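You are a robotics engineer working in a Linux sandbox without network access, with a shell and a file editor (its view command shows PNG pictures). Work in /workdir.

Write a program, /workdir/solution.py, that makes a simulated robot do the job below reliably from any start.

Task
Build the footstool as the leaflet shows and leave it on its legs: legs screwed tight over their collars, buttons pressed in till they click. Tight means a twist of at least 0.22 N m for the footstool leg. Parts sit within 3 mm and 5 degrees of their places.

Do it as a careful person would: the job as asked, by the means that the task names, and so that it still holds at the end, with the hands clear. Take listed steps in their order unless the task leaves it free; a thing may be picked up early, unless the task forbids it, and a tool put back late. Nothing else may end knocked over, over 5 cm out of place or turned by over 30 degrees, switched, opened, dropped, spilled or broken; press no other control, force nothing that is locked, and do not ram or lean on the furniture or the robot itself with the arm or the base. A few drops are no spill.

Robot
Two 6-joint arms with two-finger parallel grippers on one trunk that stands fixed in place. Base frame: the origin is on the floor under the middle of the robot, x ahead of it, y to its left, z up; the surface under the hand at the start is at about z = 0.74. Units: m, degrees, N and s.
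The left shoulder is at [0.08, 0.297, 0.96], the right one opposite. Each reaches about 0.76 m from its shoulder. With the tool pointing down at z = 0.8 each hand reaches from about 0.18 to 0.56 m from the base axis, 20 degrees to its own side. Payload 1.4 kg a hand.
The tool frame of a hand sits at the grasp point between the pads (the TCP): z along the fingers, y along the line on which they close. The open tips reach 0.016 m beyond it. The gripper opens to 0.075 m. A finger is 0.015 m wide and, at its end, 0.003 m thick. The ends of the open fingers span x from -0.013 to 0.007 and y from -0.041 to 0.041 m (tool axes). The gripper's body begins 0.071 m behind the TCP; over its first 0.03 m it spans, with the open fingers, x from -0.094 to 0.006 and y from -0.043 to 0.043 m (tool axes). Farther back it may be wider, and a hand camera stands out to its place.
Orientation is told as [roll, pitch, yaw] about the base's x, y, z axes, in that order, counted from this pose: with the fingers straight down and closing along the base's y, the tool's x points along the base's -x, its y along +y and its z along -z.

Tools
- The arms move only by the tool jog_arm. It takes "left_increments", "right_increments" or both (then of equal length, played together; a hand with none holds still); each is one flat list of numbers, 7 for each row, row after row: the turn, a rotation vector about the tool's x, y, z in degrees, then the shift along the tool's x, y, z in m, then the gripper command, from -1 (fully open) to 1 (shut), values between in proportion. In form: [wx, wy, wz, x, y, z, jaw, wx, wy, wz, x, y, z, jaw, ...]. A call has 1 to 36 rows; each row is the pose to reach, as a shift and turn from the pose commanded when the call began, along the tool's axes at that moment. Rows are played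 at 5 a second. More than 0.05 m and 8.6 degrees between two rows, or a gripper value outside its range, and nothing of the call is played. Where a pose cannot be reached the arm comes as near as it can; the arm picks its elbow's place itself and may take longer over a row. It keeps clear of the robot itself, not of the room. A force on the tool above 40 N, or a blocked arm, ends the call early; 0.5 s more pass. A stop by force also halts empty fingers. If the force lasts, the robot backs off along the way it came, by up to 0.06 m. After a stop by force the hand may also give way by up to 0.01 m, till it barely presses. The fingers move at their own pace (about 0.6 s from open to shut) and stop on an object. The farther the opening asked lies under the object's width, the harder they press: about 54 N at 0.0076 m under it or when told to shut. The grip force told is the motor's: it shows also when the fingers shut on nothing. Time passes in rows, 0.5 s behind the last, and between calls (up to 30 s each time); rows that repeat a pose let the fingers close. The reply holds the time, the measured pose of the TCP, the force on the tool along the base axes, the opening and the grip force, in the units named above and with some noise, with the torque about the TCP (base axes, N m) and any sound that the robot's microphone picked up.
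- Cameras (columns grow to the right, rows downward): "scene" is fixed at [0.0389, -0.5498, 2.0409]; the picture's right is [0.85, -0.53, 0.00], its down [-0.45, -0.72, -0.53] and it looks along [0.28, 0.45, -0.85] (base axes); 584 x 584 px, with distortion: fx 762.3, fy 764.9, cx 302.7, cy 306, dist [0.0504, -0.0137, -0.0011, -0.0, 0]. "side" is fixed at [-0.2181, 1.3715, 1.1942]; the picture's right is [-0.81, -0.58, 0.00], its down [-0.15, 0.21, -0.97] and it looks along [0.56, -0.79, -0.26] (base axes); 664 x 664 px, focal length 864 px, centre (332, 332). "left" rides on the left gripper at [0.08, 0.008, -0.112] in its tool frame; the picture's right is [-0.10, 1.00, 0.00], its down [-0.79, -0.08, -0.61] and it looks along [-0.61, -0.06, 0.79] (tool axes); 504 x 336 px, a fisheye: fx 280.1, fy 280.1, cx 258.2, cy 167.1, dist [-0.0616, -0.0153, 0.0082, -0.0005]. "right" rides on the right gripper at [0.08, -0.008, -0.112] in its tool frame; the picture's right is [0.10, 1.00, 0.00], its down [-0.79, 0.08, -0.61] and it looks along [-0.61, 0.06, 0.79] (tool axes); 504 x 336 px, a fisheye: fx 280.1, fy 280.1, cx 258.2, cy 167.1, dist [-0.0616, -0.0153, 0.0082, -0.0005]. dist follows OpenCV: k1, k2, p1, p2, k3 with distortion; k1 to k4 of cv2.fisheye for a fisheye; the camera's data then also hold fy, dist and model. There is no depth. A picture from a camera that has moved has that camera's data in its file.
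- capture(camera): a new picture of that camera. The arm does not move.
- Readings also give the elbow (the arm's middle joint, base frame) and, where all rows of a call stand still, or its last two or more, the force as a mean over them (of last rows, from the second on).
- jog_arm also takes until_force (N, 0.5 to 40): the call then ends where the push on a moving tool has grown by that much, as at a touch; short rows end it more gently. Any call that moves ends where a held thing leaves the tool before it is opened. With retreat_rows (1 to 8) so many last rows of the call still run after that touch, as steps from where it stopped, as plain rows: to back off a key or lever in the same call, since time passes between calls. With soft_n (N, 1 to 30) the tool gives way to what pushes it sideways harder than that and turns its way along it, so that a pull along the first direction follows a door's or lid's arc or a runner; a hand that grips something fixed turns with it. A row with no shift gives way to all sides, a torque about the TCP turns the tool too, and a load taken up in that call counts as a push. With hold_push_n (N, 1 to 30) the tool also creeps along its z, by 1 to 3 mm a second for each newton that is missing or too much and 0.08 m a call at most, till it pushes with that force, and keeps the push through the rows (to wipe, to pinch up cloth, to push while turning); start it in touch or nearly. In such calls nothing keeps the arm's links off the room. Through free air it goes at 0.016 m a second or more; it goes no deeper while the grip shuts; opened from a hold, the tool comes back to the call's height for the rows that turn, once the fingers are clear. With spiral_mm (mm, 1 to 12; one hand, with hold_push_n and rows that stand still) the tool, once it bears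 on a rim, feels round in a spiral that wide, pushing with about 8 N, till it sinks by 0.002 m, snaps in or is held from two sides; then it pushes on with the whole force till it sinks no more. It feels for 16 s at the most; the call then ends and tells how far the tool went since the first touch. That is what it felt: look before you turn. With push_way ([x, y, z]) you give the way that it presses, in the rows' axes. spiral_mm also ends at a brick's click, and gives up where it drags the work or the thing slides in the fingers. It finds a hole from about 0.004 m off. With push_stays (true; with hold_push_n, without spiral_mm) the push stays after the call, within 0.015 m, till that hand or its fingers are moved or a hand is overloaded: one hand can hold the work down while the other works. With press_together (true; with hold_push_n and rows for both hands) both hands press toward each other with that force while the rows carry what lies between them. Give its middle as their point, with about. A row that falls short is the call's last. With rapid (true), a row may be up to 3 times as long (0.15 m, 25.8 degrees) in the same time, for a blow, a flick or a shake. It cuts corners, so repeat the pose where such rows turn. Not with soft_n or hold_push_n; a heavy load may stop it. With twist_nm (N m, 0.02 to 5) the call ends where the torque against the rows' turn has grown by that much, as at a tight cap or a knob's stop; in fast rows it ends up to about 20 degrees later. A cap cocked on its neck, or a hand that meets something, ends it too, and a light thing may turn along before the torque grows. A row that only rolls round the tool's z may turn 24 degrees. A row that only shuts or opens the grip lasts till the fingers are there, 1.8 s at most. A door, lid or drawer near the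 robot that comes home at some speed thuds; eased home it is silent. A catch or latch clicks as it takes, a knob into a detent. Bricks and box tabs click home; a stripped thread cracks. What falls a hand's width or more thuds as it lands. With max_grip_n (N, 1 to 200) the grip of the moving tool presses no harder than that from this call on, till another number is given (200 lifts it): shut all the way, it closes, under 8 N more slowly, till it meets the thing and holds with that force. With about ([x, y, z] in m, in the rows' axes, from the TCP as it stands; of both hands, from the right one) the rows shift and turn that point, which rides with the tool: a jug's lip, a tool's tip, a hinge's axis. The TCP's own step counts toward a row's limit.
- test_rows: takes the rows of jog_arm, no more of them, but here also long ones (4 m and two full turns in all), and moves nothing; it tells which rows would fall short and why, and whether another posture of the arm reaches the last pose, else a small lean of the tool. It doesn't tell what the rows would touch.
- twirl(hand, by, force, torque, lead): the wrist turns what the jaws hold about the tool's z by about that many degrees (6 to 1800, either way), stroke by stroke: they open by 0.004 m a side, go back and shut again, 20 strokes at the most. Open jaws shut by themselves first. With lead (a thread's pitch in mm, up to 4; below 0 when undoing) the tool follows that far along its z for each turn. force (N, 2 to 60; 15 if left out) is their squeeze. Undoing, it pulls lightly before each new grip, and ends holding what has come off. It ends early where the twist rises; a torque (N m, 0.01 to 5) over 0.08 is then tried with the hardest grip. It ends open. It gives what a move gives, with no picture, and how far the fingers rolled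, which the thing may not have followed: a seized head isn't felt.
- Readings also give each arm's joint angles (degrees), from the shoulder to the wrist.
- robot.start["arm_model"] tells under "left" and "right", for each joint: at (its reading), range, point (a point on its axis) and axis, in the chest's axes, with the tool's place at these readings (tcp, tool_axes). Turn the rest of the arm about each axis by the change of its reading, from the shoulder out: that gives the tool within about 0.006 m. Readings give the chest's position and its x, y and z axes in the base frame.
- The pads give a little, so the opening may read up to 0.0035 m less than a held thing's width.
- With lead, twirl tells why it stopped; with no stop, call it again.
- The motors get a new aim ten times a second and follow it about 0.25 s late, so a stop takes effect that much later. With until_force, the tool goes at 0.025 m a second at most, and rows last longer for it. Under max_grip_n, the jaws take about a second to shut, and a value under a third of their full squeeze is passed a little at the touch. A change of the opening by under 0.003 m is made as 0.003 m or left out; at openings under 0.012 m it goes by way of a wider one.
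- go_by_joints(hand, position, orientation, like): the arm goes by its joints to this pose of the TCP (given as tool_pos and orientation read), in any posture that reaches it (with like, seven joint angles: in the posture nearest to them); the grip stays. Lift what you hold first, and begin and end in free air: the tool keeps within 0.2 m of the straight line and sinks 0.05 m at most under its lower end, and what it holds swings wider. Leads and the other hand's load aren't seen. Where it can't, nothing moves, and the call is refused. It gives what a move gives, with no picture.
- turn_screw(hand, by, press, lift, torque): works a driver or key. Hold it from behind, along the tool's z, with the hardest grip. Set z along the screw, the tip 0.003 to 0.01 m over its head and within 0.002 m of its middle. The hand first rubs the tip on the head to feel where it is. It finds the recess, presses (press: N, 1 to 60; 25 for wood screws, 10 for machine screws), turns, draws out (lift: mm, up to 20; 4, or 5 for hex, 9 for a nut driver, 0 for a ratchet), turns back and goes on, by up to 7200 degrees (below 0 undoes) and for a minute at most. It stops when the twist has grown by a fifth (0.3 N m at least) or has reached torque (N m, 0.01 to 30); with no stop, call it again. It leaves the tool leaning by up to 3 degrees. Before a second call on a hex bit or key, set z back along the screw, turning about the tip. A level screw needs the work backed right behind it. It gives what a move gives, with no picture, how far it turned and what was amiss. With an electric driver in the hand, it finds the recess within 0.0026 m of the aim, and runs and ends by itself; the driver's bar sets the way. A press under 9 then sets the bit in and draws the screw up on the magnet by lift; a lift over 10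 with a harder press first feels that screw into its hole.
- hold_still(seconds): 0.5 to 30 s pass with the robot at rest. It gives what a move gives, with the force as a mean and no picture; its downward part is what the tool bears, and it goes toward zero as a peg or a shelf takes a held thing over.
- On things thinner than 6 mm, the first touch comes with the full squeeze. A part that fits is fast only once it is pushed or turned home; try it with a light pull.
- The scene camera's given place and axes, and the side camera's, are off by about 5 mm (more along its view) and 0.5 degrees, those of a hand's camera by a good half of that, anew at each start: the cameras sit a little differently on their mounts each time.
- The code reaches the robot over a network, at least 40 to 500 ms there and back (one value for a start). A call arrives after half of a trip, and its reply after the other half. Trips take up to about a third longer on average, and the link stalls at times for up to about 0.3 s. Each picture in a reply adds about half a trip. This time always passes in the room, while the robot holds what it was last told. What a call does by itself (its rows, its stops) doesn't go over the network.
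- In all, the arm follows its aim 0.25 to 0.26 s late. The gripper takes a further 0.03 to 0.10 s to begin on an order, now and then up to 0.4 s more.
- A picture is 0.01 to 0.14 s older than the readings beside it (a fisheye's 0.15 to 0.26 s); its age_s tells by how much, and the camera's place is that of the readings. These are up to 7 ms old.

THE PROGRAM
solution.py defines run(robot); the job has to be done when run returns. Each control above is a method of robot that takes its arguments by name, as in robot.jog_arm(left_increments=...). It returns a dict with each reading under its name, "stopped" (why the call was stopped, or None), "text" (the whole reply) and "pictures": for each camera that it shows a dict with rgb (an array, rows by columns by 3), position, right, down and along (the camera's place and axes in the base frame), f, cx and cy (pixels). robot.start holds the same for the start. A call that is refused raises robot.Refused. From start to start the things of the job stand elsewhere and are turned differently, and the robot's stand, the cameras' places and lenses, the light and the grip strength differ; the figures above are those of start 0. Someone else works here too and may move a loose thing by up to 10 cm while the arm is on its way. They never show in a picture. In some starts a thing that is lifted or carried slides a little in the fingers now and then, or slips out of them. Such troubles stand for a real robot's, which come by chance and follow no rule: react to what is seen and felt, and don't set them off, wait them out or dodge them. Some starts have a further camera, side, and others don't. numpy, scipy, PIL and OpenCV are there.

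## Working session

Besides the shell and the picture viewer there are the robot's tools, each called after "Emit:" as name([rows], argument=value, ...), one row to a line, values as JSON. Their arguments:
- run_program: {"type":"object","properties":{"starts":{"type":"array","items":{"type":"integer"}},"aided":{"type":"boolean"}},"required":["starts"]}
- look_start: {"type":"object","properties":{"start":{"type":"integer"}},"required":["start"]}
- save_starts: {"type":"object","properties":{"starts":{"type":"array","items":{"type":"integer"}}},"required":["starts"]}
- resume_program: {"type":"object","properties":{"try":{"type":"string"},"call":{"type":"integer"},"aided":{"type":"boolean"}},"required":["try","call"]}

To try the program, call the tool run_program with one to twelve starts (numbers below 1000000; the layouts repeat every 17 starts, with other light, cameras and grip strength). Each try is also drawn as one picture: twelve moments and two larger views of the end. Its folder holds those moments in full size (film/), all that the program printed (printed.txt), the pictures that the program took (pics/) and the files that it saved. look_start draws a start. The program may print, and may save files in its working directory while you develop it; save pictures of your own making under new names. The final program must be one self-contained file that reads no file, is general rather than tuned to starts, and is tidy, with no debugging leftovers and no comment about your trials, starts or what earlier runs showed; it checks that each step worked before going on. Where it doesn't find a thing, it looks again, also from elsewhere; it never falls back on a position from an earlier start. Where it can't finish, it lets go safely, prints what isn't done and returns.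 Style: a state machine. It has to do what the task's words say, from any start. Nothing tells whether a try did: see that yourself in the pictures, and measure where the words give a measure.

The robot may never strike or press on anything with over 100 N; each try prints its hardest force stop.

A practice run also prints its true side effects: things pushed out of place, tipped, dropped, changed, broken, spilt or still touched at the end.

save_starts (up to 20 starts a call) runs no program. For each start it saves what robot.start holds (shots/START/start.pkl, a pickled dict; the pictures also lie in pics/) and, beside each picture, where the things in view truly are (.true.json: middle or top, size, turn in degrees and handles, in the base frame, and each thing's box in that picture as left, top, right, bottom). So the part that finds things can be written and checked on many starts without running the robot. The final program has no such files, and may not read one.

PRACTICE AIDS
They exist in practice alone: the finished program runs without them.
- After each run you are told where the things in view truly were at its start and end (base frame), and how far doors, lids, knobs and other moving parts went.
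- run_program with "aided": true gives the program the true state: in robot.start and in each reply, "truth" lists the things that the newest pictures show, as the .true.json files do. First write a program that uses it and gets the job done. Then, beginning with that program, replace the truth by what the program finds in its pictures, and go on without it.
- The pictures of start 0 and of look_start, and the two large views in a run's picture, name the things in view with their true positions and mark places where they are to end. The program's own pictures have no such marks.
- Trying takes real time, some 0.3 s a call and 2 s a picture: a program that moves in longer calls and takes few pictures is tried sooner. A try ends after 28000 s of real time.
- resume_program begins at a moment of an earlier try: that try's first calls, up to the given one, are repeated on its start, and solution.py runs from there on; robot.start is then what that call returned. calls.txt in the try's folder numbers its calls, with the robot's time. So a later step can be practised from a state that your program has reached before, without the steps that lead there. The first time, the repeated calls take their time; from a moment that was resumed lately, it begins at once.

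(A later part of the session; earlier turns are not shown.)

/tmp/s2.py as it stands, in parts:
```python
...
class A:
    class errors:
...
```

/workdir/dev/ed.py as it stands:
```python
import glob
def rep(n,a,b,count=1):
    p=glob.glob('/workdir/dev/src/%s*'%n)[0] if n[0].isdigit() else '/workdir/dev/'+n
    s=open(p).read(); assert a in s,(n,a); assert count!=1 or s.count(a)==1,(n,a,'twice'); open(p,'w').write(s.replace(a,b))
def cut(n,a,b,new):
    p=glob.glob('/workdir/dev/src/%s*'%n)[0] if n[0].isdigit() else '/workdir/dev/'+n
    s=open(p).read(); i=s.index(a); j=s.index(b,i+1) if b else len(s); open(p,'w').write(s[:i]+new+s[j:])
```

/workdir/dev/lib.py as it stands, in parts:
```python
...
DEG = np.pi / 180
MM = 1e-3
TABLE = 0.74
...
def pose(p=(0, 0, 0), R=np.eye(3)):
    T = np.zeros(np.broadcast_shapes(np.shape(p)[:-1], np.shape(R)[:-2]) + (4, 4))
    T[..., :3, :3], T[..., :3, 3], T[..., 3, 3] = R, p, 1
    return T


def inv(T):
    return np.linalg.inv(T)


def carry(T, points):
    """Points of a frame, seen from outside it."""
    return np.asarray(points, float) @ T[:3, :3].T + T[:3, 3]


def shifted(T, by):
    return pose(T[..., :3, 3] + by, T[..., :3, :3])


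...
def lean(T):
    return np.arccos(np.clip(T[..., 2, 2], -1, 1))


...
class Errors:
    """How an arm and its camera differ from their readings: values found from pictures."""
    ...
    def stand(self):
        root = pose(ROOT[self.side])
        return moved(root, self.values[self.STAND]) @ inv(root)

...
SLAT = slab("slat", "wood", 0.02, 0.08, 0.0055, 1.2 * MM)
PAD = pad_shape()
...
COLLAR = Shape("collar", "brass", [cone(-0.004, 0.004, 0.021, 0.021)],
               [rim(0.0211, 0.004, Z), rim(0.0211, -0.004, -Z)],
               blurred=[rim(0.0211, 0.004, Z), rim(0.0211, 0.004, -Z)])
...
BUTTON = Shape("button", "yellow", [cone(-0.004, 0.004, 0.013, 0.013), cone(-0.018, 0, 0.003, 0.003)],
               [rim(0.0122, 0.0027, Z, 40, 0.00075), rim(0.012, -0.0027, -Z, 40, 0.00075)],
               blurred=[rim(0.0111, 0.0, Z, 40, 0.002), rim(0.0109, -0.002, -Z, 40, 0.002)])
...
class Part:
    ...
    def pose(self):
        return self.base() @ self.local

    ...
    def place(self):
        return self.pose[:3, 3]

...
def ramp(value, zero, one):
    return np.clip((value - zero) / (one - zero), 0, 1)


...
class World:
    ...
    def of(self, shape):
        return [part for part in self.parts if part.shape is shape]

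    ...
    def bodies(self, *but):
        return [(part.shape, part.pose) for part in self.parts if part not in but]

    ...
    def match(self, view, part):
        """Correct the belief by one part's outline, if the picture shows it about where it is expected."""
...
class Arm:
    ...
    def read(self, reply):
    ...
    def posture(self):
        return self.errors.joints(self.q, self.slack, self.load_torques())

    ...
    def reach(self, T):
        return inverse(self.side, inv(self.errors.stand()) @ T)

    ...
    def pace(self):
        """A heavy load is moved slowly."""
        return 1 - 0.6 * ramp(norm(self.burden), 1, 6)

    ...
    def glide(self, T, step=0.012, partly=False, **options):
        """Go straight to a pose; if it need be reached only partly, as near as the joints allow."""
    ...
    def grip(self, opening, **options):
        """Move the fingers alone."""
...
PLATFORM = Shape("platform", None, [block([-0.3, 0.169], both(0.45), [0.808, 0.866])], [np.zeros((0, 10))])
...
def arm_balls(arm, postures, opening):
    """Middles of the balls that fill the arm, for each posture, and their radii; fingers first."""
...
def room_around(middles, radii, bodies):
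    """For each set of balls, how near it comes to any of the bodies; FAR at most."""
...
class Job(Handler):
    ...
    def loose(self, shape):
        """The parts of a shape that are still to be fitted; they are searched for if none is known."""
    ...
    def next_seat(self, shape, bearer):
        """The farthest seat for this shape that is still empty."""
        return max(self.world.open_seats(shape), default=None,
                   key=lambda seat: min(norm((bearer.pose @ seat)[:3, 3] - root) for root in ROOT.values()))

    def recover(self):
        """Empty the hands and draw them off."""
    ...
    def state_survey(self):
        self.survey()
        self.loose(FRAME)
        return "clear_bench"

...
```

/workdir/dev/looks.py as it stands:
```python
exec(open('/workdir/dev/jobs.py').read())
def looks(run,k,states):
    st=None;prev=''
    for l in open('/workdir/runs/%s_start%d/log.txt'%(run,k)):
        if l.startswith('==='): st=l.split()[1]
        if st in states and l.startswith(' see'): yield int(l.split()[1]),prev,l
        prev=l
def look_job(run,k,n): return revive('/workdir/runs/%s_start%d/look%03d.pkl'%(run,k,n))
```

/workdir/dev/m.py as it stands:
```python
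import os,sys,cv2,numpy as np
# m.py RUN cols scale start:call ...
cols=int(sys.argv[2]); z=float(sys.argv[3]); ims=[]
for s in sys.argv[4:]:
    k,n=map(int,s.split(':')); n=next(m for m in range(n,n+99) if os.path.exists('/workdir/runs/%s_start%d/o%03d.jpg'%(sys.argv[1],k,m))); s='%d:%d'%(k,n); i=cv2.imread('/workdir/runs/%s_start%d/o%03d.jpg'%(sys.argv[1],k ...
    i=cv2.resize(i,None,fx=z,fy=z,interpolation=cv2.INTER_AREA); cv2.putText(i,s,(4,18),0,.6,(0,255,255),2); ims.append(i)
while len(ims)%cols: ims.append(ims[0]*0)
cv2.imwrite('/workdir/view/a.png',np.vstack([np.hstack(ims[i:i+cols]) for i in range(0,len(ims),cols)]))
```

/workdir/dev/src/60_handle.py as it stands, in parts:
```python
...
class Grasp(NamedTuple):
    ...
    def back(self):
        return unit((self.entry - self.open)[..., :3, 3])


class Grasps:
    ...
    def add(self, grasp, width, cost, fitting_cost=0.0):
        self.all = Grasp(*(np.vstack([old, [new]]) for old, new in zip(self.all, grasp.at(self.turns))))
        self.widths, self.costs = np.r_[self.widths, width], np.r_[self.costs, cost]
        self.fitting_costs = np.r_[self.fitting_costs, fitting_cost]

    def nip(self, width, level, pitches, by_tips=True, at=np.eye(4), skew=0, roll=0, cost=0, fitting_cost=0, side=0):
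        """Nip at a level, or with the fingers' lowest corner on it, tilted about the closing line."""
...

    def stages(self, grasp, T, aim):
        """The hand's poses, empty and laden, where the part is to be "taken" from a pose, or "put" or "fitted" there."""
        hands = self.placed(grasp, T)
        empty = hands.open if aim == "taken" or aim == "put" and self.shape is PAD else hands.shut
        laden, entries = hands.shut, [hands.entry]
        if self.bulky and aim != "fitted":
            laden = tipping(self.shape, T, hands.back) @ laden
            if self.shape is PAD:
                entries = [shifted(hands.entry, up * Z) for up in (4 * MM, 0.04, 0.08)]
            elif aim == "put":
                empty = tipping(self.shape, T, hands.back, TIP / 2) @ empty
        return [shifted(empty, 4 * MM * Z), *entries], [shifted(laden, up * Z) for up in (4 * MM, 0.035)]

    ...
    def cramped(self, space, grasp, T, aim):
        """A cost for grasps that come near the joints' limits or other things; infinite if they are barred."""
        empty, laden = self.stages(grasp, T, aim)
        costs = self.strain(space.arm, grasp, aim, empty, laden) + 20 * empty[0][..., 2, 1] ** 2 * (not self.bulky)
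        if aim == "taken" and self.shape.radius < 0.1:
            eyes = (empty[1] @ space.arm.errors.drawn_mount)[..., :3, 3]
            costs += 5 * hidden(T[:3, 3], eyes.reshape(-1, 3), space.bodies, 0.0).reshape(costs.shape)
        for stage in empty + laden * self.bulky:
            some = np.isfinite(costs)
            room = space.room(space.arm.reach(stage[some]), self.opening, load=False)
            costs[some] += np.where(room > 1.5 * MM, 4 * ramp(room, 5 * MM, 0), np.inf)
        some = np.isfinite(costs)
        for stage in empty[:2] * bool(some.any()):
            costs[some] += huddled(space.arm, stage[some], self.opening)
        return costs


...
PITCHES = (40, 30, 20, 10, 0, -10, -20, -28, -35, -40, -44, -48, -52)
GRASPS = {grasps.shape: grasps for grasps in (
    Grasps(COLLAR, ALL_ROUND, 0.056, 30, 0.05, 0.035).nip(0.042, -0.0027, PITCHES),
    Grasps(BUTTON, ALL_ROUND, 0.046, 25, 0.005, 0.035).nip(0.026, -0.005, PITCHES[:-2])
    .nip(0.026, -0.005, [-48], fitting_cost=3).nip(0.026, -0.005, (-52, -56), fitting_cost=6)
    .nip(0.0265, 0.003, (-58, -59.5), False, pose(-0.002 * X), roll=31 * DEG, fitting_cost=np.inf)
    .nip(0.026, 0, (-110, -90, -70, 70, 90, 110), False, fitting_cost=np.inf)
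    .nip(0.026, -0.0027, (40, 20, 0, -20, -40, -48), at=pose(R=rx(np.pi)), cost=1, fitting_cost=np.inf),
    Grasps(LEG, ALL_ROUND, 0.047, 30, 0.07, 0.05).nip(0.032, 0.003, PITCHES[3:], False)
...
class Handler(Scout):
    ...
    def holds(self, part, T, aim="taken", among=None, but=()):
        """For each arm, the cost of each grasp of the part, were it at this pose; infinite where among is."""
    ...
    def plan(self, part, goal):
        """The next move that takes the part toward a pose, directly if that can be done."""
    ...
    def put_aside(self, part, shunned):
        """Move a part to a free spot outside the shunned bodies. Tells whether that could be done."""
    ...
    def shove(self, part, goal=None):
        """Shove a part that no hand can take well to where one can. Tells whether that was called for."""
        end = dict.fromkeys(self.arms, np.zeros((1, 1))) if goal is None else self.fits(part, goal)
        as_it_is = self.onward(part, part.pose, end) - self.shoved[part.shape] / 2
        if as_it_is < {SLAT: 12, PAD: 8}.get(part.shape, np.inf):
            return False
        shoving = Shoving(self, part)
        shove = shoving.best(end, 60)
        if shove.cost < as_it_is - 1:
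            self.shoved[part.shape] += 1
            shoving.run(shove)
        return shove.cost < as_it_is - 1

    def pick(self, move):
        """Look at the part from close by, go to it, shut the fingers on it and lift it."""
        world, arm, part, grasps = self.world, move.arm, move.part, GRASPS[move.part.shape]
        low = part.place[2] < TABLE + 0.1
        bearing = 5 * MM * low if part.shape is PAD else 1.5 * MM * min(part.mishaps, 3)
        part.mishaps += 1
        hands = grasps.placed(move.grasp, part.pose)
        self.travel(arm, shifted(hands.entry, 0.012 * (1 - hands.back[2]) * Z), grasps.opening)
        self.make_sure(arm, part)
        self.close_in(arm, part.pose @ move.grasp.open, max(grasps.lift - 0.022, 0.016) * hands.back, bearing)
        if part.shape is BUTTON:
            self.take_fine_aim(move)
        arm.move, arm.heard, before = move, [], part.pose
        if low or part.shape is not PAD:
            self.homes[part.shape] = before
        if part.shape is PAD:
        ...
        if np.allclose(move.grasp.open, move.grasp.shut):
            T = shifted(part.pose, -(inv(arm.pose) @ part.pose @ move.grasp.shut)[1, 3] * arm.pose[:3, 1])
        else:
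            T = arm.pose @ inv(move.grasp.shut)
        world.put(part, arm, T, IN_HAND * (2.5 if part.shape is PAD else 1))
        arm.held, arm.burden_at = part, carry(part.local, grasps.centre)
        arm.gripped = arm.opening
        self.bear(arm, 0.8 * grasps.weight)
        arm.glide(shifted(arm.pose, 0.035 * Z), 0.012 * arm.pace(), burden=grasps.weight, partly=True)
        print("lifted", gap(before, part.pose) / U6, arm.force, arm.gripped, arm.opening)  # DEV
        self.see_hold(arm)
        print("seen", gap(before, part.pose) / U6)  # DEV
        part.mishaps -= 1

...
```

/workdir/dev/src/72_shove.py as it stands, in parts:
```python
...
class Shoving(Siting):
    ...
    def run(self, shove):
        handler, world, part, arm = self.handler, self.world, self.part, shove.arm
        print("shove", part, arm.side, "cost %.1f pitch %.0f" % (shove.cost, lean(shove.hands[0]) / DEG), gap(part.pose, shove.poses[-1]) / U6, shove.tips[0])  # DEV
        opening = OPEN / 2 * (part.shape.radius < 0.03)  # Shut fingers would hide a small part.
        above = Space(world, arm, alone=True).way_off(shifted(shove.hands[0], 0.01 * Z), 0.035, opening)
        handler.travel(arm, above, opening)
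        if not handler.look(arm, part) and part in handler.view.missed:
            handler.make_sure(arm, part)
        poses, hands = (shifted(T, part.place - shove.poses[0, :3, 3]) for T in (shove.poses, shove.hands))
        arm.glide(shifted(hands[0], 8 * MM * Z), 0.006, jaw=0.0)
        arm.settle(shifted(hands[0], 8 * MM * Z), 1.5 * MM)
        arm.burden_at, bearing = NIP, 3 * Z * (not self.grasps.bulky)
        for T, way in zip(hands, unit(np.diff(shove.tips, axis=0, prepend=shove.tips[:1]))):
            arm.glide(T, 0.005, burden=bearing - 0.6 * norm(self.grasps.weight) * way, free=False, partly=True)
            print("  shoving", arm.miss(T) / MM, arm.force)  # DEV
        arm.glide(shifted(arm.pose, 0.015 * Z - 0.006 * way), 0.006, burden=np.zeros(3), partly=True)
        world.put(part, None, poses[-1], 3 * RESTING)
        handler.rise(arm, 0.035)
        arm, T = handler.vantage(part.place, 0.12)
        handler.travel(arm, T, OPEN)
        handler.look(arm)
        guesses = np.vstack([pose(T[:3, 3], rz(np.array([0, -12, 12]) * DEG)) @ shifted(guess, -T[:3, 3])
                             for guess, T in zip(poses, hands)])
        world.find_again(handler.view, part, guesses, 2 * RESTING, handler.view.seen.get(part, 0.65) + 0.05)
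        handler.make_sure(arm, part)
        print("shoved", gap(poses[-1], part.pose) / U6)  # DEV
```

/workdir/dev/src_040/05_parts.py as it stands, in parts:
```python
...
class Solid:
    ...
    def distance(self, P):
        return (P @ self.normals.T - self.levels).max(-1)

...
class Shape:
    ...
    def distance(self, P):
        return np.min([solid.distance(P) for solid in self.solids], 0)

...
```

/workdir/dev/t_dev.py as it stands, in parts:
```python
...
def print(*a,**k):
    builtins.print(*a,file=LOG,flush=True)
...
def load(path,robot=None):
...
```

```bash
cd /workdir/dev; python - <<'E'
from ed import *
rep('60','''    def stages(self, grasp, T, aim):''','''    def dodge(self, T):
        """How far the hand keeps aside over a small part that lies under the edge of the robot's platform."""
        return 0.035 * X * (self.shape.radius < 0.03) * ramp(T[0, 3], 0.205, 0.185)

    def stages(self, grasp, T, aim):''')
rep('60',"laden, entries = hands.shut, [hands.entry]","laden, entries = hands.shut, [shifted(hands.entry, self.dodge(T))]")
rep('60',"[shifted(laden, up * Z) for up in (4 * MM, 0.035)]","[shifted(laden, up) for up in (4 * MM * Z, 0.035 * Z + self.dodge(T))]")
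rep('60',"0.012 * (1 - hands.back[2]) * Z), grasps.opening)","0.012 * (1 - hands.back[2]) * Z + grasps.dodge(part.pose)), grasps.opening)")
rep('60',"""        arm.glide(shifted(arm.pose, 0.035 * Z), 0.012 * arm.pace(), burden=grasps.weight, partly=True)
""","""        lifted = shifted(arm.pose, 0.035 * Z + grasps.dodge(before))
        if grasps.dodge(before).any():
            arm.glide(shifted(arm.pose, 0.013 * Z), partly=True)
        arm.glide(lifted, 0.012 * arm.pace(), burden=grasps.weight, partly=True)
""")
rep('60',"""        for stage in empty[:2] * bool(some.any()):""","""        for stage in (empty[:2] + [shifted(empty[0], 0.012 * Z)] * bool(self.dodge(T).any())) * bool(some.any()):""")
rep('60',"{SLAT: 12, PAD: 8}","{SLAT: 12, PAD: 8, BUTTON: 24}")
rep('72',"        arm.glide(shifted(hands[0], 8 * MM * Z), 0.006, jaw=0.0)","        arm.grip(0.0)\n        arm.glide(shifted(hands[0], 8 * MM * Z), 0.006)")
E
bash build.sh t_dev.py >/dev/null; cat > /tmp/s3.py <<'E'
exec(open('/workdir/dev/looks.py').read())
import glob
job,state=load(glob.glob('/workdir/runs/040_start96/state_1276_*')[0])
print(BUTTON.radius,COLLAR.radius)
stool=job.frame; seat=job.next_seat(BUTTON,stool)
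for b in job.loose(BUTTON):
    m=job.plan(b,stool.pose@seat); T=b.pose@m.grasp.open; g=GRASPS[BUTTON]
    print(b,m.arm.side,m.cost,lean(T)/DEG,T[:3,2].round(2),T[:3,1].round(2),m.stop is not None)
    for off in (0*Z,.016*Z,.025*Z+g.dodge(b.pose)/2,.035*Z+g.dodge(b.pose)):
        a=m.arm; mi,r=arm_balls(a,a.reach(shifted(T,off))[None]-a.errors.values[Errors.ZERO],.046)
        print('   ',off.round(3),(room_around(mi,r,[(PLATFORM,a.errors.stand())])/MM).round(), (a.reach(shifted(T,off))/DEG).round())
E
python /tmp/s3.py; sed -n 45,95p t_dev.py; cat cfg* 2>/dev/null | head; ls x_*; cat x_shove*.py 2>/dev/null | head -30; cat build.sh
```

```text
0.018248287590894658 0.021377558326431952
button at [0.174, -0.071, 0.757] left 9.111903123923966 30.05270023384774 [0.5  0.   0.87] [-0.  1.  0.] False
    [0. 0. 0.] [22.] [-56.  63. -19. -25. -25.  52.]
    [0.   0.   0.02] [15.] [-56.  61. -20. -23. -25.  52.]
    [0.02 0.   0.03] [23.] [-54.  63. -25. -18. -25.  50.]
    [0.04 0.   0.04] [34.] [-52.  65. -32. -13. -24.  48.]
button at [0.172, -0.144, 0.757] right 10.264089037912687 40.05196379646897 [ 0.64 -0.    0.77] [0. 1. 0.] False
    [0. 0. 0.] [22.] [ 33.  46.  27. -37.  21. -26.]
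    [0.   0.   0.02] [14.] [ 33.  43.  27. -35.  21. -26.]
    [0.02 0.   0.03] [22.] [ 31.  44.  23. -30.  20. -24.]
    [0.04 0.   0.04] [29.] [ 29.  44.  19. -26.  19. -23.]
    return a.pose
def revive(path):
    job=load(path); v=job.view; v.traces={}; v.locate(); v.smooth=cv2.GaussianBlur(np.float32(v.rgb),(0,0),0.7)
    v.colours=colour_maps(np.log(v.smooth+4),np.median(v.arm.greys[-12:],0)); return job
def log_view(job,a,before):
    v=job.view; n=a.robot.n
    print(' see',n,a.side[0],gap(before,a.pose)[:3]/MM,' '.join('%s%s:%.2f/%.0f'%('' if t.ok else '!',p.shape.name.split()[-1][:3],t.match,getattr(t,'surprise',-1)) for p,t in v.traces.items() if not t.ok or t.surprise>25 or p is a.held))
    z=2; im=cv2.resize(np.clip(v.rgb*min(2.2,200/np.percentile(v.rgb,97)),0,255).astype(np.uint8),None,fx=z,fy=z,interpolation=cv2.INTER_CUBIC)
    for p,t in v.traces.items():
        if len(t.points):
            for u in v.project(carry(p.pose,t.points)): cv2.circle(im,tuple(np.round(((u+.5)*z-.5)*16).astype(int)),10,(0,255,0) if t.ok else (255,0,0),-1,cv2.LINE_AA,4)
    cv2.imwrite('o%03d.jpg'%n,im[...,::-1],[cv2.IMWRITE_JPEG_QUALITY,90])
def true_of(robot,name):
    return [t for t in getattr(robot,'truth',None) or [] if name in t['name']]
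def true_gap(s):
    a,b=true_of(s.arm.robot,'pad'),true_of(s.arm.robot,'frame')
    return 'true %s yaw %.0f tilt %s'%((np.array(a[0]['centre'])-b[0]['centre'])*1000,wrap(a[0]['yaw']-b[0]['yaw'],180),a[0].get('tilt')) if a and b else ''
def true_button(arm):
    p=true_of(arm.robot,'pad'); bs=[b for b in true_of(arm.robot,'button') if 'rack' not in b['name'] and norm(np.subtract(b['centre'],arm.pose[:3,3]))<.075]
    if not p or not bs: return ''
    b=min(bs,key=lambda b:norm(np.subtract(b['centre'],arm.pose[:3,3]))); h=carry(pose(np.add(p[0]['centre'],.005*Z),rz(p[0]['yaw']*DEG)),PAD.holes); d=b['centre']-h
    return 'TRUE %s tilt %s'%(np.round(d[norm(d).argmin()]*1000),b['tilt'])
def shortcut():
    # no collars, one stroke a leg
    SEATS[COLLAR]=SEATS[COLLAR][:0]
    up=[shifted(s,-0.0038*Z) for s in SEATS[LEG]]
    STOOL.__init__('stool',FRAME,[(LEG,s) for s in up]); FOOTSTOOL.__init__('footstool',PAD,[(sh,inv(SEATS[PAD][0])@T) for sh,T in STOOL.pieces])
    old=Screwing.stroke
    def stroke(s):
        old(s); s.leg.fast=s.leg.turned>190*DEG
    Screwing.stroke=stroke
def begin(robot):
    CFG['t0']=time.time(); exec(open('/workdir/dev/cfg.py').read(),CFG)
    if CFG.get('short'): shortcut()
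    if not robot.start.get('time'): return Job(Rec(robot)),'survey'
    F=[f for r in CFG['runs'] for f in glob.glob('/workdir/runs/%s*/state_*.pkl'%r)]
    F=[f for f in F if abs(float(f[:-4].split('_')[-1])-robot.start['time'])<3]
    def off(f): return abs(float(f[:-4].split('_')[-1])-robot.start['time'])*.001+sum(norm(np.subtract(a.reply[a.side+'_tool_pos'],robot.start[a.side+'_tool_pos'])) for a in load(f)[0].arms)
    f=min(F,key=off); builtins.print('resumed',f,'%.4f'%off(f))
    return load(f,Rec(robot,int(f.split('_')[-2])))
def run(robot):
    job,state=begin(robot)
    try: globals().get('experiment',lambda j,s:j.run(s))(job,state)
    except Halt: pass
    except Exception: print(traceback.format_exc()); builtins.print(traceback.format_exc()[-600:])
    builtins.print('ended',CFG.get('last'),'t',job.arms[0].robot.t,'real %.0f cpu %.0f'%(time.time()-CFG['t0'],time.process_time()))
runs=['040']; until=None; limit=4600; short=False
x_block.py
x_body.py
x_but.py
x_drag.py
x_fine.py
x_shove.py
def experiment(job,state):
    for h in (0,0,100):
        job.take_stock(); pad=job.loose(PAD)[0]
        goal=pose([.47,.1,.8905],rz(h*DEG))@SEATS[PAD][0]
        s=Shoving(job,pad); sh=s.best(job.fits(pad,goal),30)
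        try:
            if sh.cost<np.inf: s.run(sh)
        except Trouble as t: print('trouble',t)
#!/bin/bash
cd /workdir/dev; cat src/*.py > lib.py; cat lib.py "$@" > ../solution.py; python -m pyflakes ../solution.py 2>/dev/null; cd ..; python -c "import solution"
```

```bash
cd /workdir/dev; python - <<'E'
import re,glob
s={}
for f in glob.glob('/workdir/runs/0[2-4]*/log.txt'):
    k=int(f.split('start')[1].split('/')[0])%17
    for l in list(open(f))[:40]:
        m=re.match(r'\s+find (button|collar) tilt \d+ \[([-\d\. ]+)\]',l)
        if m:
            p=[float(x) for x in m[2].split()]
            if p[0]<207: s.setdefault(k,set()).add((m[1],round(p[0],-1),round(p[1],-1)))
for k in sorted(s): print(k,s[k])
E
cat > x_near.py <<'E'
def experiment(job,state):
    job.state_survey()
    for p in sorted([p for p in job.world.parts if p.shape in (BUTTON,COLLAR) and p.place[0]<0.205],key=lambda p:p.place[0])[:2]:
        for _ in range(2):
            try:
                if job.setbacks: job.recover()
                builtins.print(p,job.put_aside(p,[]),p); break
            except Trouble as t: builtins.print('trouble',t); job.setbacks+=1
E
echo "runs=['040']; until=None; limit=330; short=False" > cfg.py; bash build.sh t_dev.py x_near.py
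```

```text
11 {('button', 180.0, -70.0), ('button', 170.0, -140.0), ('button', 170.0, -70.0)}
13 {('button', 180.0, -130.0)}
```

Emit:
run_program(starts=[96,45])

```text
start 96: the program ran to its end; ended at 238 s after 118 calls; force stops 0; side effects: none; picture: runs/041_start96/film.png
truly, at the start (base frame, m): footstool frame middle [0.351, 0.227, 0.762], turned -96.0 degrees; leg collar middle [0.534, 0.045, 0.744], turned -102.0 degrees; leg collar middle [0.257, -0.27, 0.744], turned 179.0 degrees; leg collar middle [0.434, -0.122, 0.744], turned -115.0 degrees; leg collar middle [0.355, -0.273, 0.744], turned 24.0 degrees; footstool slat middle [0.177, 0.32, 0.746], turned 3.0 degrees; footstool slat middle [0.183, 0.094, 0.746], turned 6.0 degrees; footstool pad middle [0.325, 0.6, 0.767], turned 69.0 degrees; footstool leg middle [0.435, -0.002, 0.805], turned -115.0 degrees; footstool leg middle [0.606, 0.018, 0.805], turned 89.0 degrees; footstool leg middle [0.56, -0.085, 0.805], turned 47.0 degrees; footstool leg middle [0.507, -0.178, 0.805], turned -111.0 degrees; footstool button middle [0.361, -0.163, 0.751], turned 69.0 degrees; footstool button middle [0.445, -0.121, 0.759], turned 138.0 degrees; footstool button middle [0.172, -0.143, 0.751], turned 5.0 degrees; footstool button middle [0.175, -0.071, 0.751], turned 122.0 degrees
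truly, at the end (base frame, m): footstool frame middle [0.351, 0.227, 0.762], turned -96.0 degrees; leg collar middle [0.534, 0.045, 0.744], turned -102.0 degrees; leg collar middle [0.257, -0.27, 0.744], turned 179.0 degrees; leg collar middle [0.434, -0.122, 0.744], turned -115.0 degrees; leg collar middle [0.355, -0.273, 0.744], turned 24.0 degrees; footstool slat middle [0.177, 0.32, 0.746], turned 3.0 degrees; footstool slat middle [0.183, 0.094, 0.746], turned 6.0 degrees; footstool pad middle [0.325, 0.6, 0.767], turned 69.0 degrees; footstool leg middle [0.435, -0.002, 0.805], turned -115.0 degrees; footstool leg middle [0.606, 0.018, 0.805], turned 89.0 degrees; footstool leg middle [0.56, -0.085, 0.805], turned 47.0 degrees; footstool leg middle [0.507, -0.178, 0.805], turned -111.0 degrees; footstool button middle [0.361, -0.163, 0.751], turned 69.0 degrees; footstool button middle [0.445, -0.121, 0.759], turned 138.0 degrees; footstool button middle [0.172, -0.143, 0.751], turned 5.0 degrees; footstool button middle [0.177, -0.079, 0.748], turned 127.0 degrees
trouble the fingers missed the button at [0.172, -0.143, 0.758]
trouble the fingers missed the button at [0.172, -0.143, 0.758]
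trouble the fingers missed the button at [0.174, -0.07, 0.758]
trouble the button at [0.174, -0.07, 0.758] is not where it should be
ended None t 237.6 real 282 cpu 12

start 45: the program ran to its end; ended at 237 s after 122 calls; force stops 0; side effects: none; picture: runs/041_start45/film.png
truly, at the start (base frame, m): footstool frame middle [0.351, 0.227, 0.762], turned -96.0 degrees; leg collar middle [0.534, 0.045, 0.744], turned -102.0 degrees; leg collar middle [0.257, -0.27, 0.744], turned 179.0 degrees; leg collar middle [0.434, -0.122, 0.744], turned -115.0 degrees; leg collar middle [0.355, -0.273, 0.744], turned 24.0 degrees; footstool slat middle [0.177, 0.32, 0.746], turned 3.0 degrees; footstool slat middle [0.183, 0.094, 0.746], turned 6.0 degrees; footstool pad middle [0.325, 0.6, 0.767], turned 69.0 degrees; footstool leg middle [0.435, -0.002, 0.805], turned -115.0 degrees; footstool leg middle [0.606, 0.018, 0.805], turned 89.0 degrees; footstool leg middle [0.56, -0.085, 0.805], turned 47.0 degrees; footstool leg middle [0.507, -0.178, 0.805], turned -111.0 degrees; footstool button middle [0.361, -0.163, 0.751], turned 69.0 degrees; footstool button middle [0.445, -0.121, 0.759], turned 138.0 degrees; footstool button middle [0.172, -0.143, 0.751], turned 5.0 degrees; footstool button middle [0.175, -0.071, 0.751], turned 122.0 degrees
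truly, at the end (base frame, m): footstool frame middle [0.351, 0.227, 0.762], turned -96.0 degrees; leg collar middle [0.534, 0.045, 0.744], turned -102.0 degrees; leg collar middle [0.257, -0.27, 0.744], turned 179.0 degrees; leg collar middle [0.434, -0.122, 0.744], turned -115.0 degrees; leg collar middle [0.355, -0.273, 0.744], turned 24.0 degrees; footstool slat middle [0.177, 0.32, 0.746], turned 3.0 degrees; footstool slat middle [0.183, 0.094, 0.746], turned 6.0 degrees; footstool pad middle [0.325, 0.6, 0.767], turned 69.0 degrees; footstool leg middle [0.435, -0.002, 0.805], turned -115.0 degrees; footstool leg middle [0.606, 0.018, 0.805], turned 89.0 degrees; footstool leg middle [0.56, -0.085, 0.805], turned 47.0 degrees; footstool leg middle [0.507, -0.178, 0.805], turned -111.0 degrees; footstool button middle [0.361, -0.163, 0.751], turned 69.0 degrees; footstool button middle [0.445, -0.121, 0.759], turned 138.0 degrees; footstool button middle [0.172, -0.143, 0.751], turned 5.0 degrees; footstool button middle [0.172, -0.063, 0.748], turned 127.0 degrees
trouble the fingers missed the button at [0.172, -0.143, 0.758]
trouble the fingers missed the button at [0.172, -0.143, 0.758]
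trouble the fingers missed the button at [0.174, -0.07, 0.758]
trouble the left arm was stopped: out of reach
ended None t 237.0 real 284 cpu 12
```

```bash
cd /workdir/runs; for k in 96 45; do sed -n '/^shift/,$p' 041_start$k/log.txt | sed 's/out of reach, approached as far as the arm can//; s/joints allow.*stops so far//' | cut -c1-240; done
```

```text
shift button at [0.173, -0.143, 0.758] right cost 16.4 pitch 40 [ 0.5  -0.3   0.75] -90
 see 56 r [ 0.08 -0.34  0.52] 
  nudge [  0.28   1.51 -15.78]
  nudge [  0.06   1.02 -14.98]
grasp miss [ -0.6   -0.86 -10.06]
 see 64 r [-0.06 -0.03  0.19] 
  nudge [ -0.45  -0.86 -10.31]
fine miss [ -0.35  -0.75 -12.12]
grip 0.0 41.8
shift button at [0.172, -0.143, 0.758] right cost 18.4 pitch 40 [ 0.5  -0.3   0.75] 180
 see 75 r [-0.28 -0.2  -0.18] 
  nudge [  0.08   1.28 -15.64]
grasp miss [  1.07   0.74 -12.1 ]
 see 83 r [0.32 0.65 0.4 ] 
  nudge [  0.87  -0.62 -12.45]
fine miss [  1.25  -0.83 -14.34]
grip 0.0 41.4
shift button at [0.174, -0.07, 0.758] left cost 23.0 pitch 40 [0.46 0.44 0.75] 135
 see 96 l [-0.11 -0.33  0.33] 
  nudge [ -0.16  -2.8  -10.98]
  nudge [  0.22  -1.22 -12.03]
grasp miss [-2.43  3.13 -9.11]
 see 104 l [-0.56  0.54 -0.32] rac:0.78/27 but:1.00/25
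  nudge [-1.73  2.63 -8.59]
  nudge [-1.19  1.79 -9.11]
  nudge [  1.1   -1.26 -10.79]
  nudge [-0.49  1.01 -9.68]
fine miss [-1.92  2.91 -8.73]
grip 0.0 21.9
shift button at [0.174, -0.07, 0.758] left cost 22.6 pitch 40 [0.46 0.44 0.75] -90
 see 118 l [ 0.66 -0.39  0.8 ] !but:0.50/-1
lost sight of the button at [0.174, -0.07, 0.758]
shift button at [0.172, -0.143, 0.758] right cost 16.6 pitch 40 [ 0.5  -0.3   0.75] -90
 see 56 r [-0.15 -0.39  0.47] 
  nudge [  2.43   2.24 -15.27]
  nudge [  0.41   0.33 -12.66]
grasp miss [-0.68 -1.5  -8.97]
 see 64 r [1.12 0.33 0.1 ] 
  nudge [-0.78 -0.82 -9.29]
fine miss [-2.27 -1.67 -9.93]
grip 0.0 42.0
shift button at [0.172, -0.143, 0.758] right cost 19.2 pitch 40 [ 0.5  -0.3   0.75] 180
 see 75 r [-0.89 -0.37 -0.17] 
  nudge [ -0.34   2.83 -15.9 ]
  nudge [  0.18   0.81 -16.37]
grasp miss [ -0.45  -2.12 -10.57]
 see 84 r [0.85 0.28 0.23] 
  nudge [ -1.79  -2.31 -10.97]
  nudge [ -1.43  -2.16 -11.96]
  nudge [  0.18   0.3  -13.81]
fine miss [ -0.33  -0.08 -15.28]
grip 0.0 39.3
shift button at [0.174, -0.071, 0.758] left cost 21.6 pitch 40 [0.46 0.44 0.75] 135
 see 99 l [ 0.37 -0.82  0.05] 
  nudge [  0.26  -4.02 -11.86]
  nudge [  0.03  -0.61 -11.33]
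grasp miss [ -1.73   3.31 -10.01]
 see 107 l [-0.41  0.26 -0.58] 
  nudge [-1.55  3.33 -9.21]
  nudge [-1.25  2.74 -9.77]
  nudge [  0.7   -1.35 -10.77]
  nudge [  0.51  -1.05 -10.77]
fine miss [-2.56  2.71 -8.91]
grip 0.0 41.5
shift button at [0.174, -0.07, 0.758] left cost 22.0 pitch 40 [0.46 0.44 0.75] -90
 see 121 l [ 1.14 -1.04  0.5 ] 
STOP ['time: 237.0', "left hand : row 5 (row 5: the arm would meet the robot's body; short by 0.006 m and 0.0 degrees)", "left joints allow a turn about the tool's z of: [30.0, 0.0]"] [-50.51  58.02  -8.11 -25.63 -35.7   56.5 ] [-51.3   55.
```

```bash
cd /workdir/dev; python m.py 041 2 0.6 96:56 96:64 96:96 96:104; grep -n "RACK" src/05_parts.py | head -4; cat > /tmp/s4.py <<'E'
exec(open('/workdir/dev/looks.py').read())
for k,n in ((96,64),(96,83),(96,104),(45,64),(45,107)):
    job=look_job('041',k,n); a=job.view.arm
    m,r=arm_balls(a,a.posture[None],a.opening); m=m[0]
    out=[]
    for sh,T in job.world.bodies()+job.world.fixtures+[(PLATFORM,np.eye(4))]:
        d=sh.distance(carry(inv(T),m))-r
        if d.min()<.03: out.append((sh.name,np.round(T[:2,3],2),int(d.argmin()),round(d.min()/MM)))
    print(k,n,a.force,a.torque,(a.posture/DEG).round(),a.pose[:3,3].round(3),'table',round((m[:,2]-r-TABLE).min()/MM),out)
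    print('     aim-q',((a.aim-a.q)/DEG).round(1), 'lowest rear', m[22].round(3),m[45].round(3))
E
python /tmp/s4.py
```

```text
202:RACK = slab("button rack", "walnut", 0.0512, 0.0997, 0.009, 1.2 * MM)
96 64 [ 2.3 -0.6 14.6] [ 0.09 -1.69 -0.21] [ 33.  45.  27. -35.  21. -26.] [ 0.18 -0.14  0.78] table 23 [('button rack', array([ 0.27, -0.1 ]), 22, 10), ('button', array([ 0.17, -0.07]), 9, 28), ('button', array([ 0.17, -0.14]), 25, 9), ('platform', array([0., 0.]), 32, 18), ('platform', array([0., 0.]), 32, 18)]
     aim-q [ 0.6  3.1  1.6 -4.6 -0.5  0.4] lowest rear [ 0.29 -0.11  0.78] [ 0.29 -0.17  0.78]
96 83 [ 1.4 -3.7 14. ] [ 0.52 -1.43 -0.4 ] [ 33.  46.  26. -34.  21. -26.] [ 0.18 -0.14  0.78] table 25 [('button rack', array([ 0.27, -0.1 ]), 22, 10), ('button', array([ 0.17, -0.07]), 9, 30), ('button', array([ 0.17, -0.14]), 2, 9), ('platform', array([0., 0.]), 32, 16), ('platform', array([0., 0.]), 32, 16)]
     aim-q [ 0.6  3.2  0.8 -5.4 -0.7 -0.7] lowest rear [ 0.29 -0.12  0.78] [ 0.29 -0.17  0.78]
96 104 [ 3.4 -3.7  9.4] [ 0.65 -1.1  -0.24] [-51.  60. -10. -32. -37.  60.] [ 0.18 -0.07  0.78] table 22 [('button rack', array([ 0.27, -0.1 ]), 22, 11), ('button', array([ 0.17, -0.07]), 1, 6), ('button', array([ 0.17, -0.14]), 23, 30), ('platform', array([0., 0.]), 12, 16), ('platform', array([0., 0.]), 12, 16)]
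     aim-q [-0.5  2.2  1.5 -2.   0.8 -1.1] lowest rear [ 0.28 -0.01  0.78] [ 0.3  -0.07  0.78]
45 64 [ 2.2  2.6 13.8] [-0.33 -1.49  0.16] [ 33.  45.  27. -35.  21. -26.] [ 0.18 -0.14  0.78] table 22 [('button rack', array([ 0.27, -0.1 ]), 22, 10), ('button', array([ 0.17, -0.07]), 9, 27), ('button', array([ 0.17, -0.14]), 25, 9), ('platform', array([0., 0.]), 32, 18), ('platform', array([0., 0.]), 32, 18)]
     aim-q [-0.1  2.7  1.6 -4.2 -0.6  1. ] lowest rear [ 0.29 -0.11  0.78] [ 0.29 -0.17  0.78]
45 107 [ 3.5 -3.1  9.8] [ 0.59 -1.06 -0.19] [-51.  60. -10. -32. -37.  60.] [ 0.18 -0.07  0.78] table 23 [('button rack', array([ 0.27, -0.1 ]), 22, 11), ('button', array([ 0.17, -0.07]), 2, 6), ('button', array([ 0.17, -0.14]), 23, 29), ('platform', array([0., 0.]), 9, 15), ('platform', array([0., 0.]), 9, 15)]
     aim-q [-0.5  2.4  1.5 -2.   1.  -1. ] lowest rear [ 0.28 -0.01  0.78] [ 0.3  -0.07  0.78]
```

View /workdir/view/a.png

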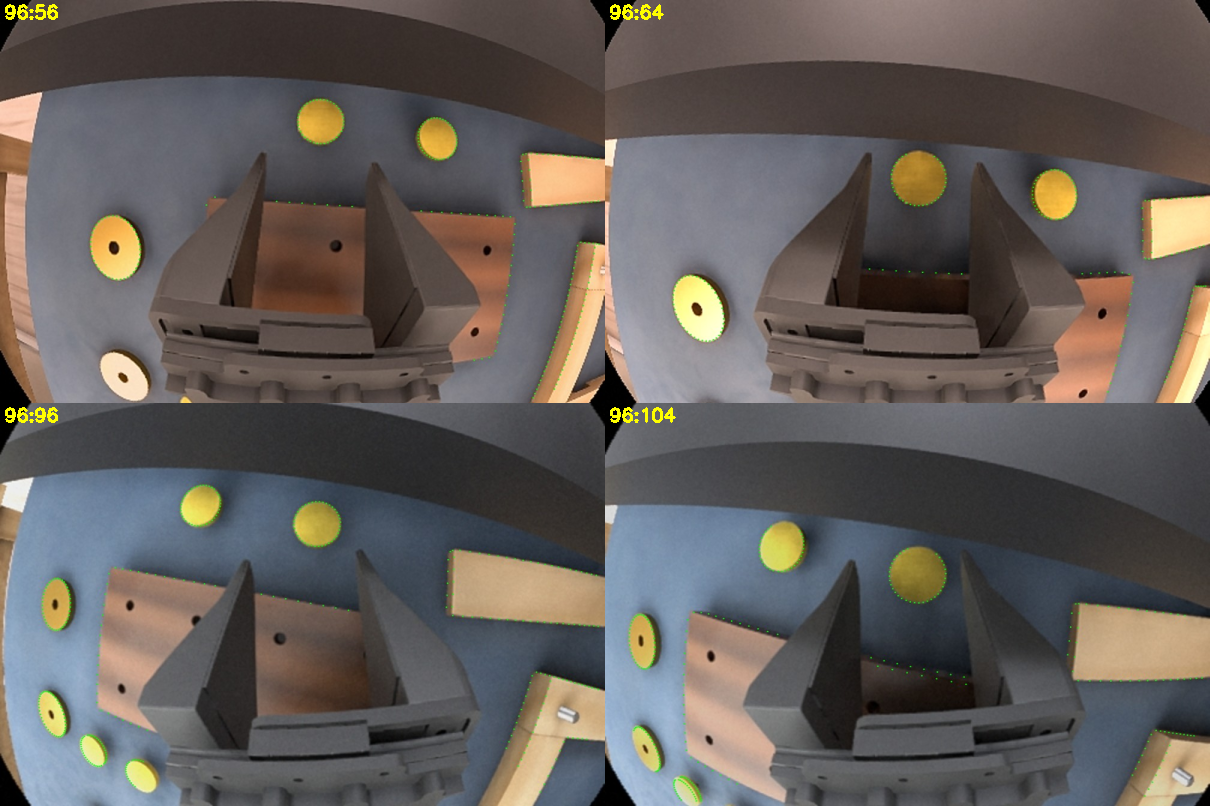

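View /workdir/runs/041_start96/film.png

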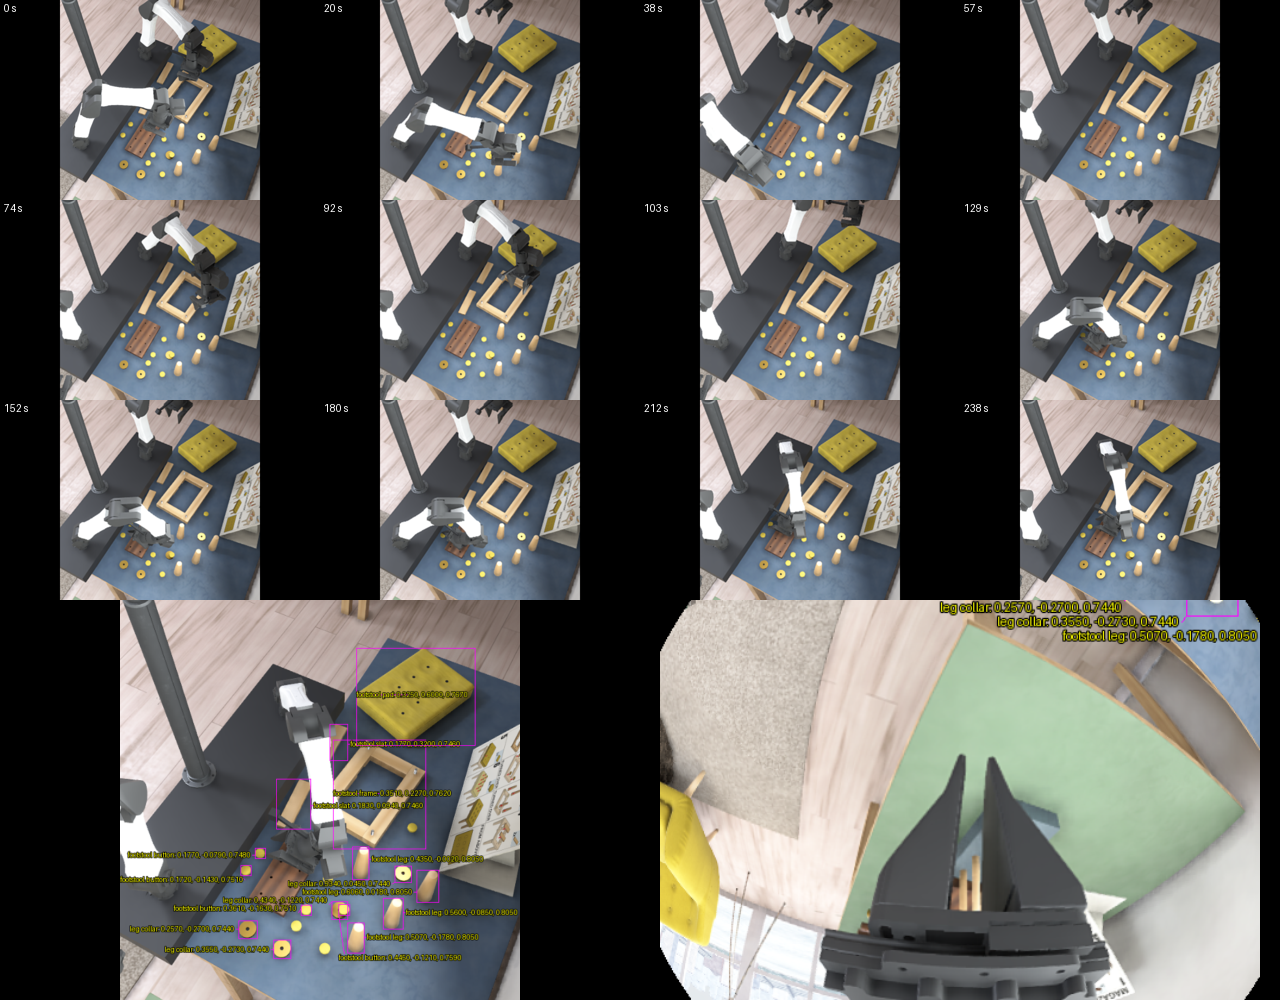

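```bash
cd /workdir/dev; python - <<'E'
from ed import *
rep('60',".nip(0.026, -0.005, PITCHES[:-2])",".nip(0.026, -0.005, (33, *PITCHES[1:-2]))")
rep('60',"(40, 20, 0, -20, -40, -48)","(33, 20, 0, -20, -40, -48)")
E
bash build.sh t_dev.py x_near.py; python /tmp/s3.py; cat > /tmp/s5.py <<'E'
exec(open('/workdir/dev/looks.py').read())
for k in (96,45):
    job=look_job('041',k,56)
    for b in [b for b in job.world.of(BUTTON) if b.place[0]<.2]:
        b.mishaps=0; h=job.holds(b,b.pose)
        print(b,{a.side:c.min(1)[:4].round(1) for a,c in h.items()})
E
python /tmp/s5.py
```

```text
0.018248287590894658 0.021377558326431952
button at [0.174, -0.071, 0.757] left 9.111903123923966 30.05270023384774 [0.5  0.   0.87] [-0.  1.  0.] False
    [0. 0. 0.] [22.] [-56.  63. -19. -25. -25.  52.]
    [0.   0.   0.02] [15.] [-56.  61. -20. -23. -25.  52.]
    [0.02 0.   0.03] [23.] [-54.  63. -25. -18. -25.  50.]
    [0.04 0.   0.04] [34.] [-52.  65. -32. -13. -24.  48.]
button at [0.172, -0.144, 0.757] right 11.12964258761362 33.05196381003552 [ 0.55 -0.    0.84] [0. 1. 0.] False
    [0. 0. 0.] [18.] [ 34.  40.  33. -44.  19. -29.]
    [0.   0.   0.02] [11.] [ 34.  37.  33. -40.  18. -29.]
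    [0.02 0.   0.03] [21.] [ 32.  37.  29. -36.  18. -27.]
    [0.04 0.   0.04] [29.] [ 30.  38.  24. -32.  17. -26.]
button at [0.175, -0.07, 0.758] {'right': array([ 8.2,  9.8, 15.9, 25.9]), 'left': array([ 9.9,  8.7, 10.1, 20.3])}
button at [0.173, -0.143, 0.758] {'right': array([ 9.4, 11.1, 22.2, 27.7]), 'left': array([15.5, 14.5, 20.1, 23.1])}
button at [0.175, -0.071, 0.758] {'right': array([ 8.3, 10. , 16.1, 26.2]), 'left': array([ 9.9,  8.4, 10.2, 19.2])}
button at [0.172, -0.143, 0.758] {'right': array([ 9.6, 11.3, 22.5,  inf]), 'left': array([15.6, 14.4, 19.8, 22.3])}
```

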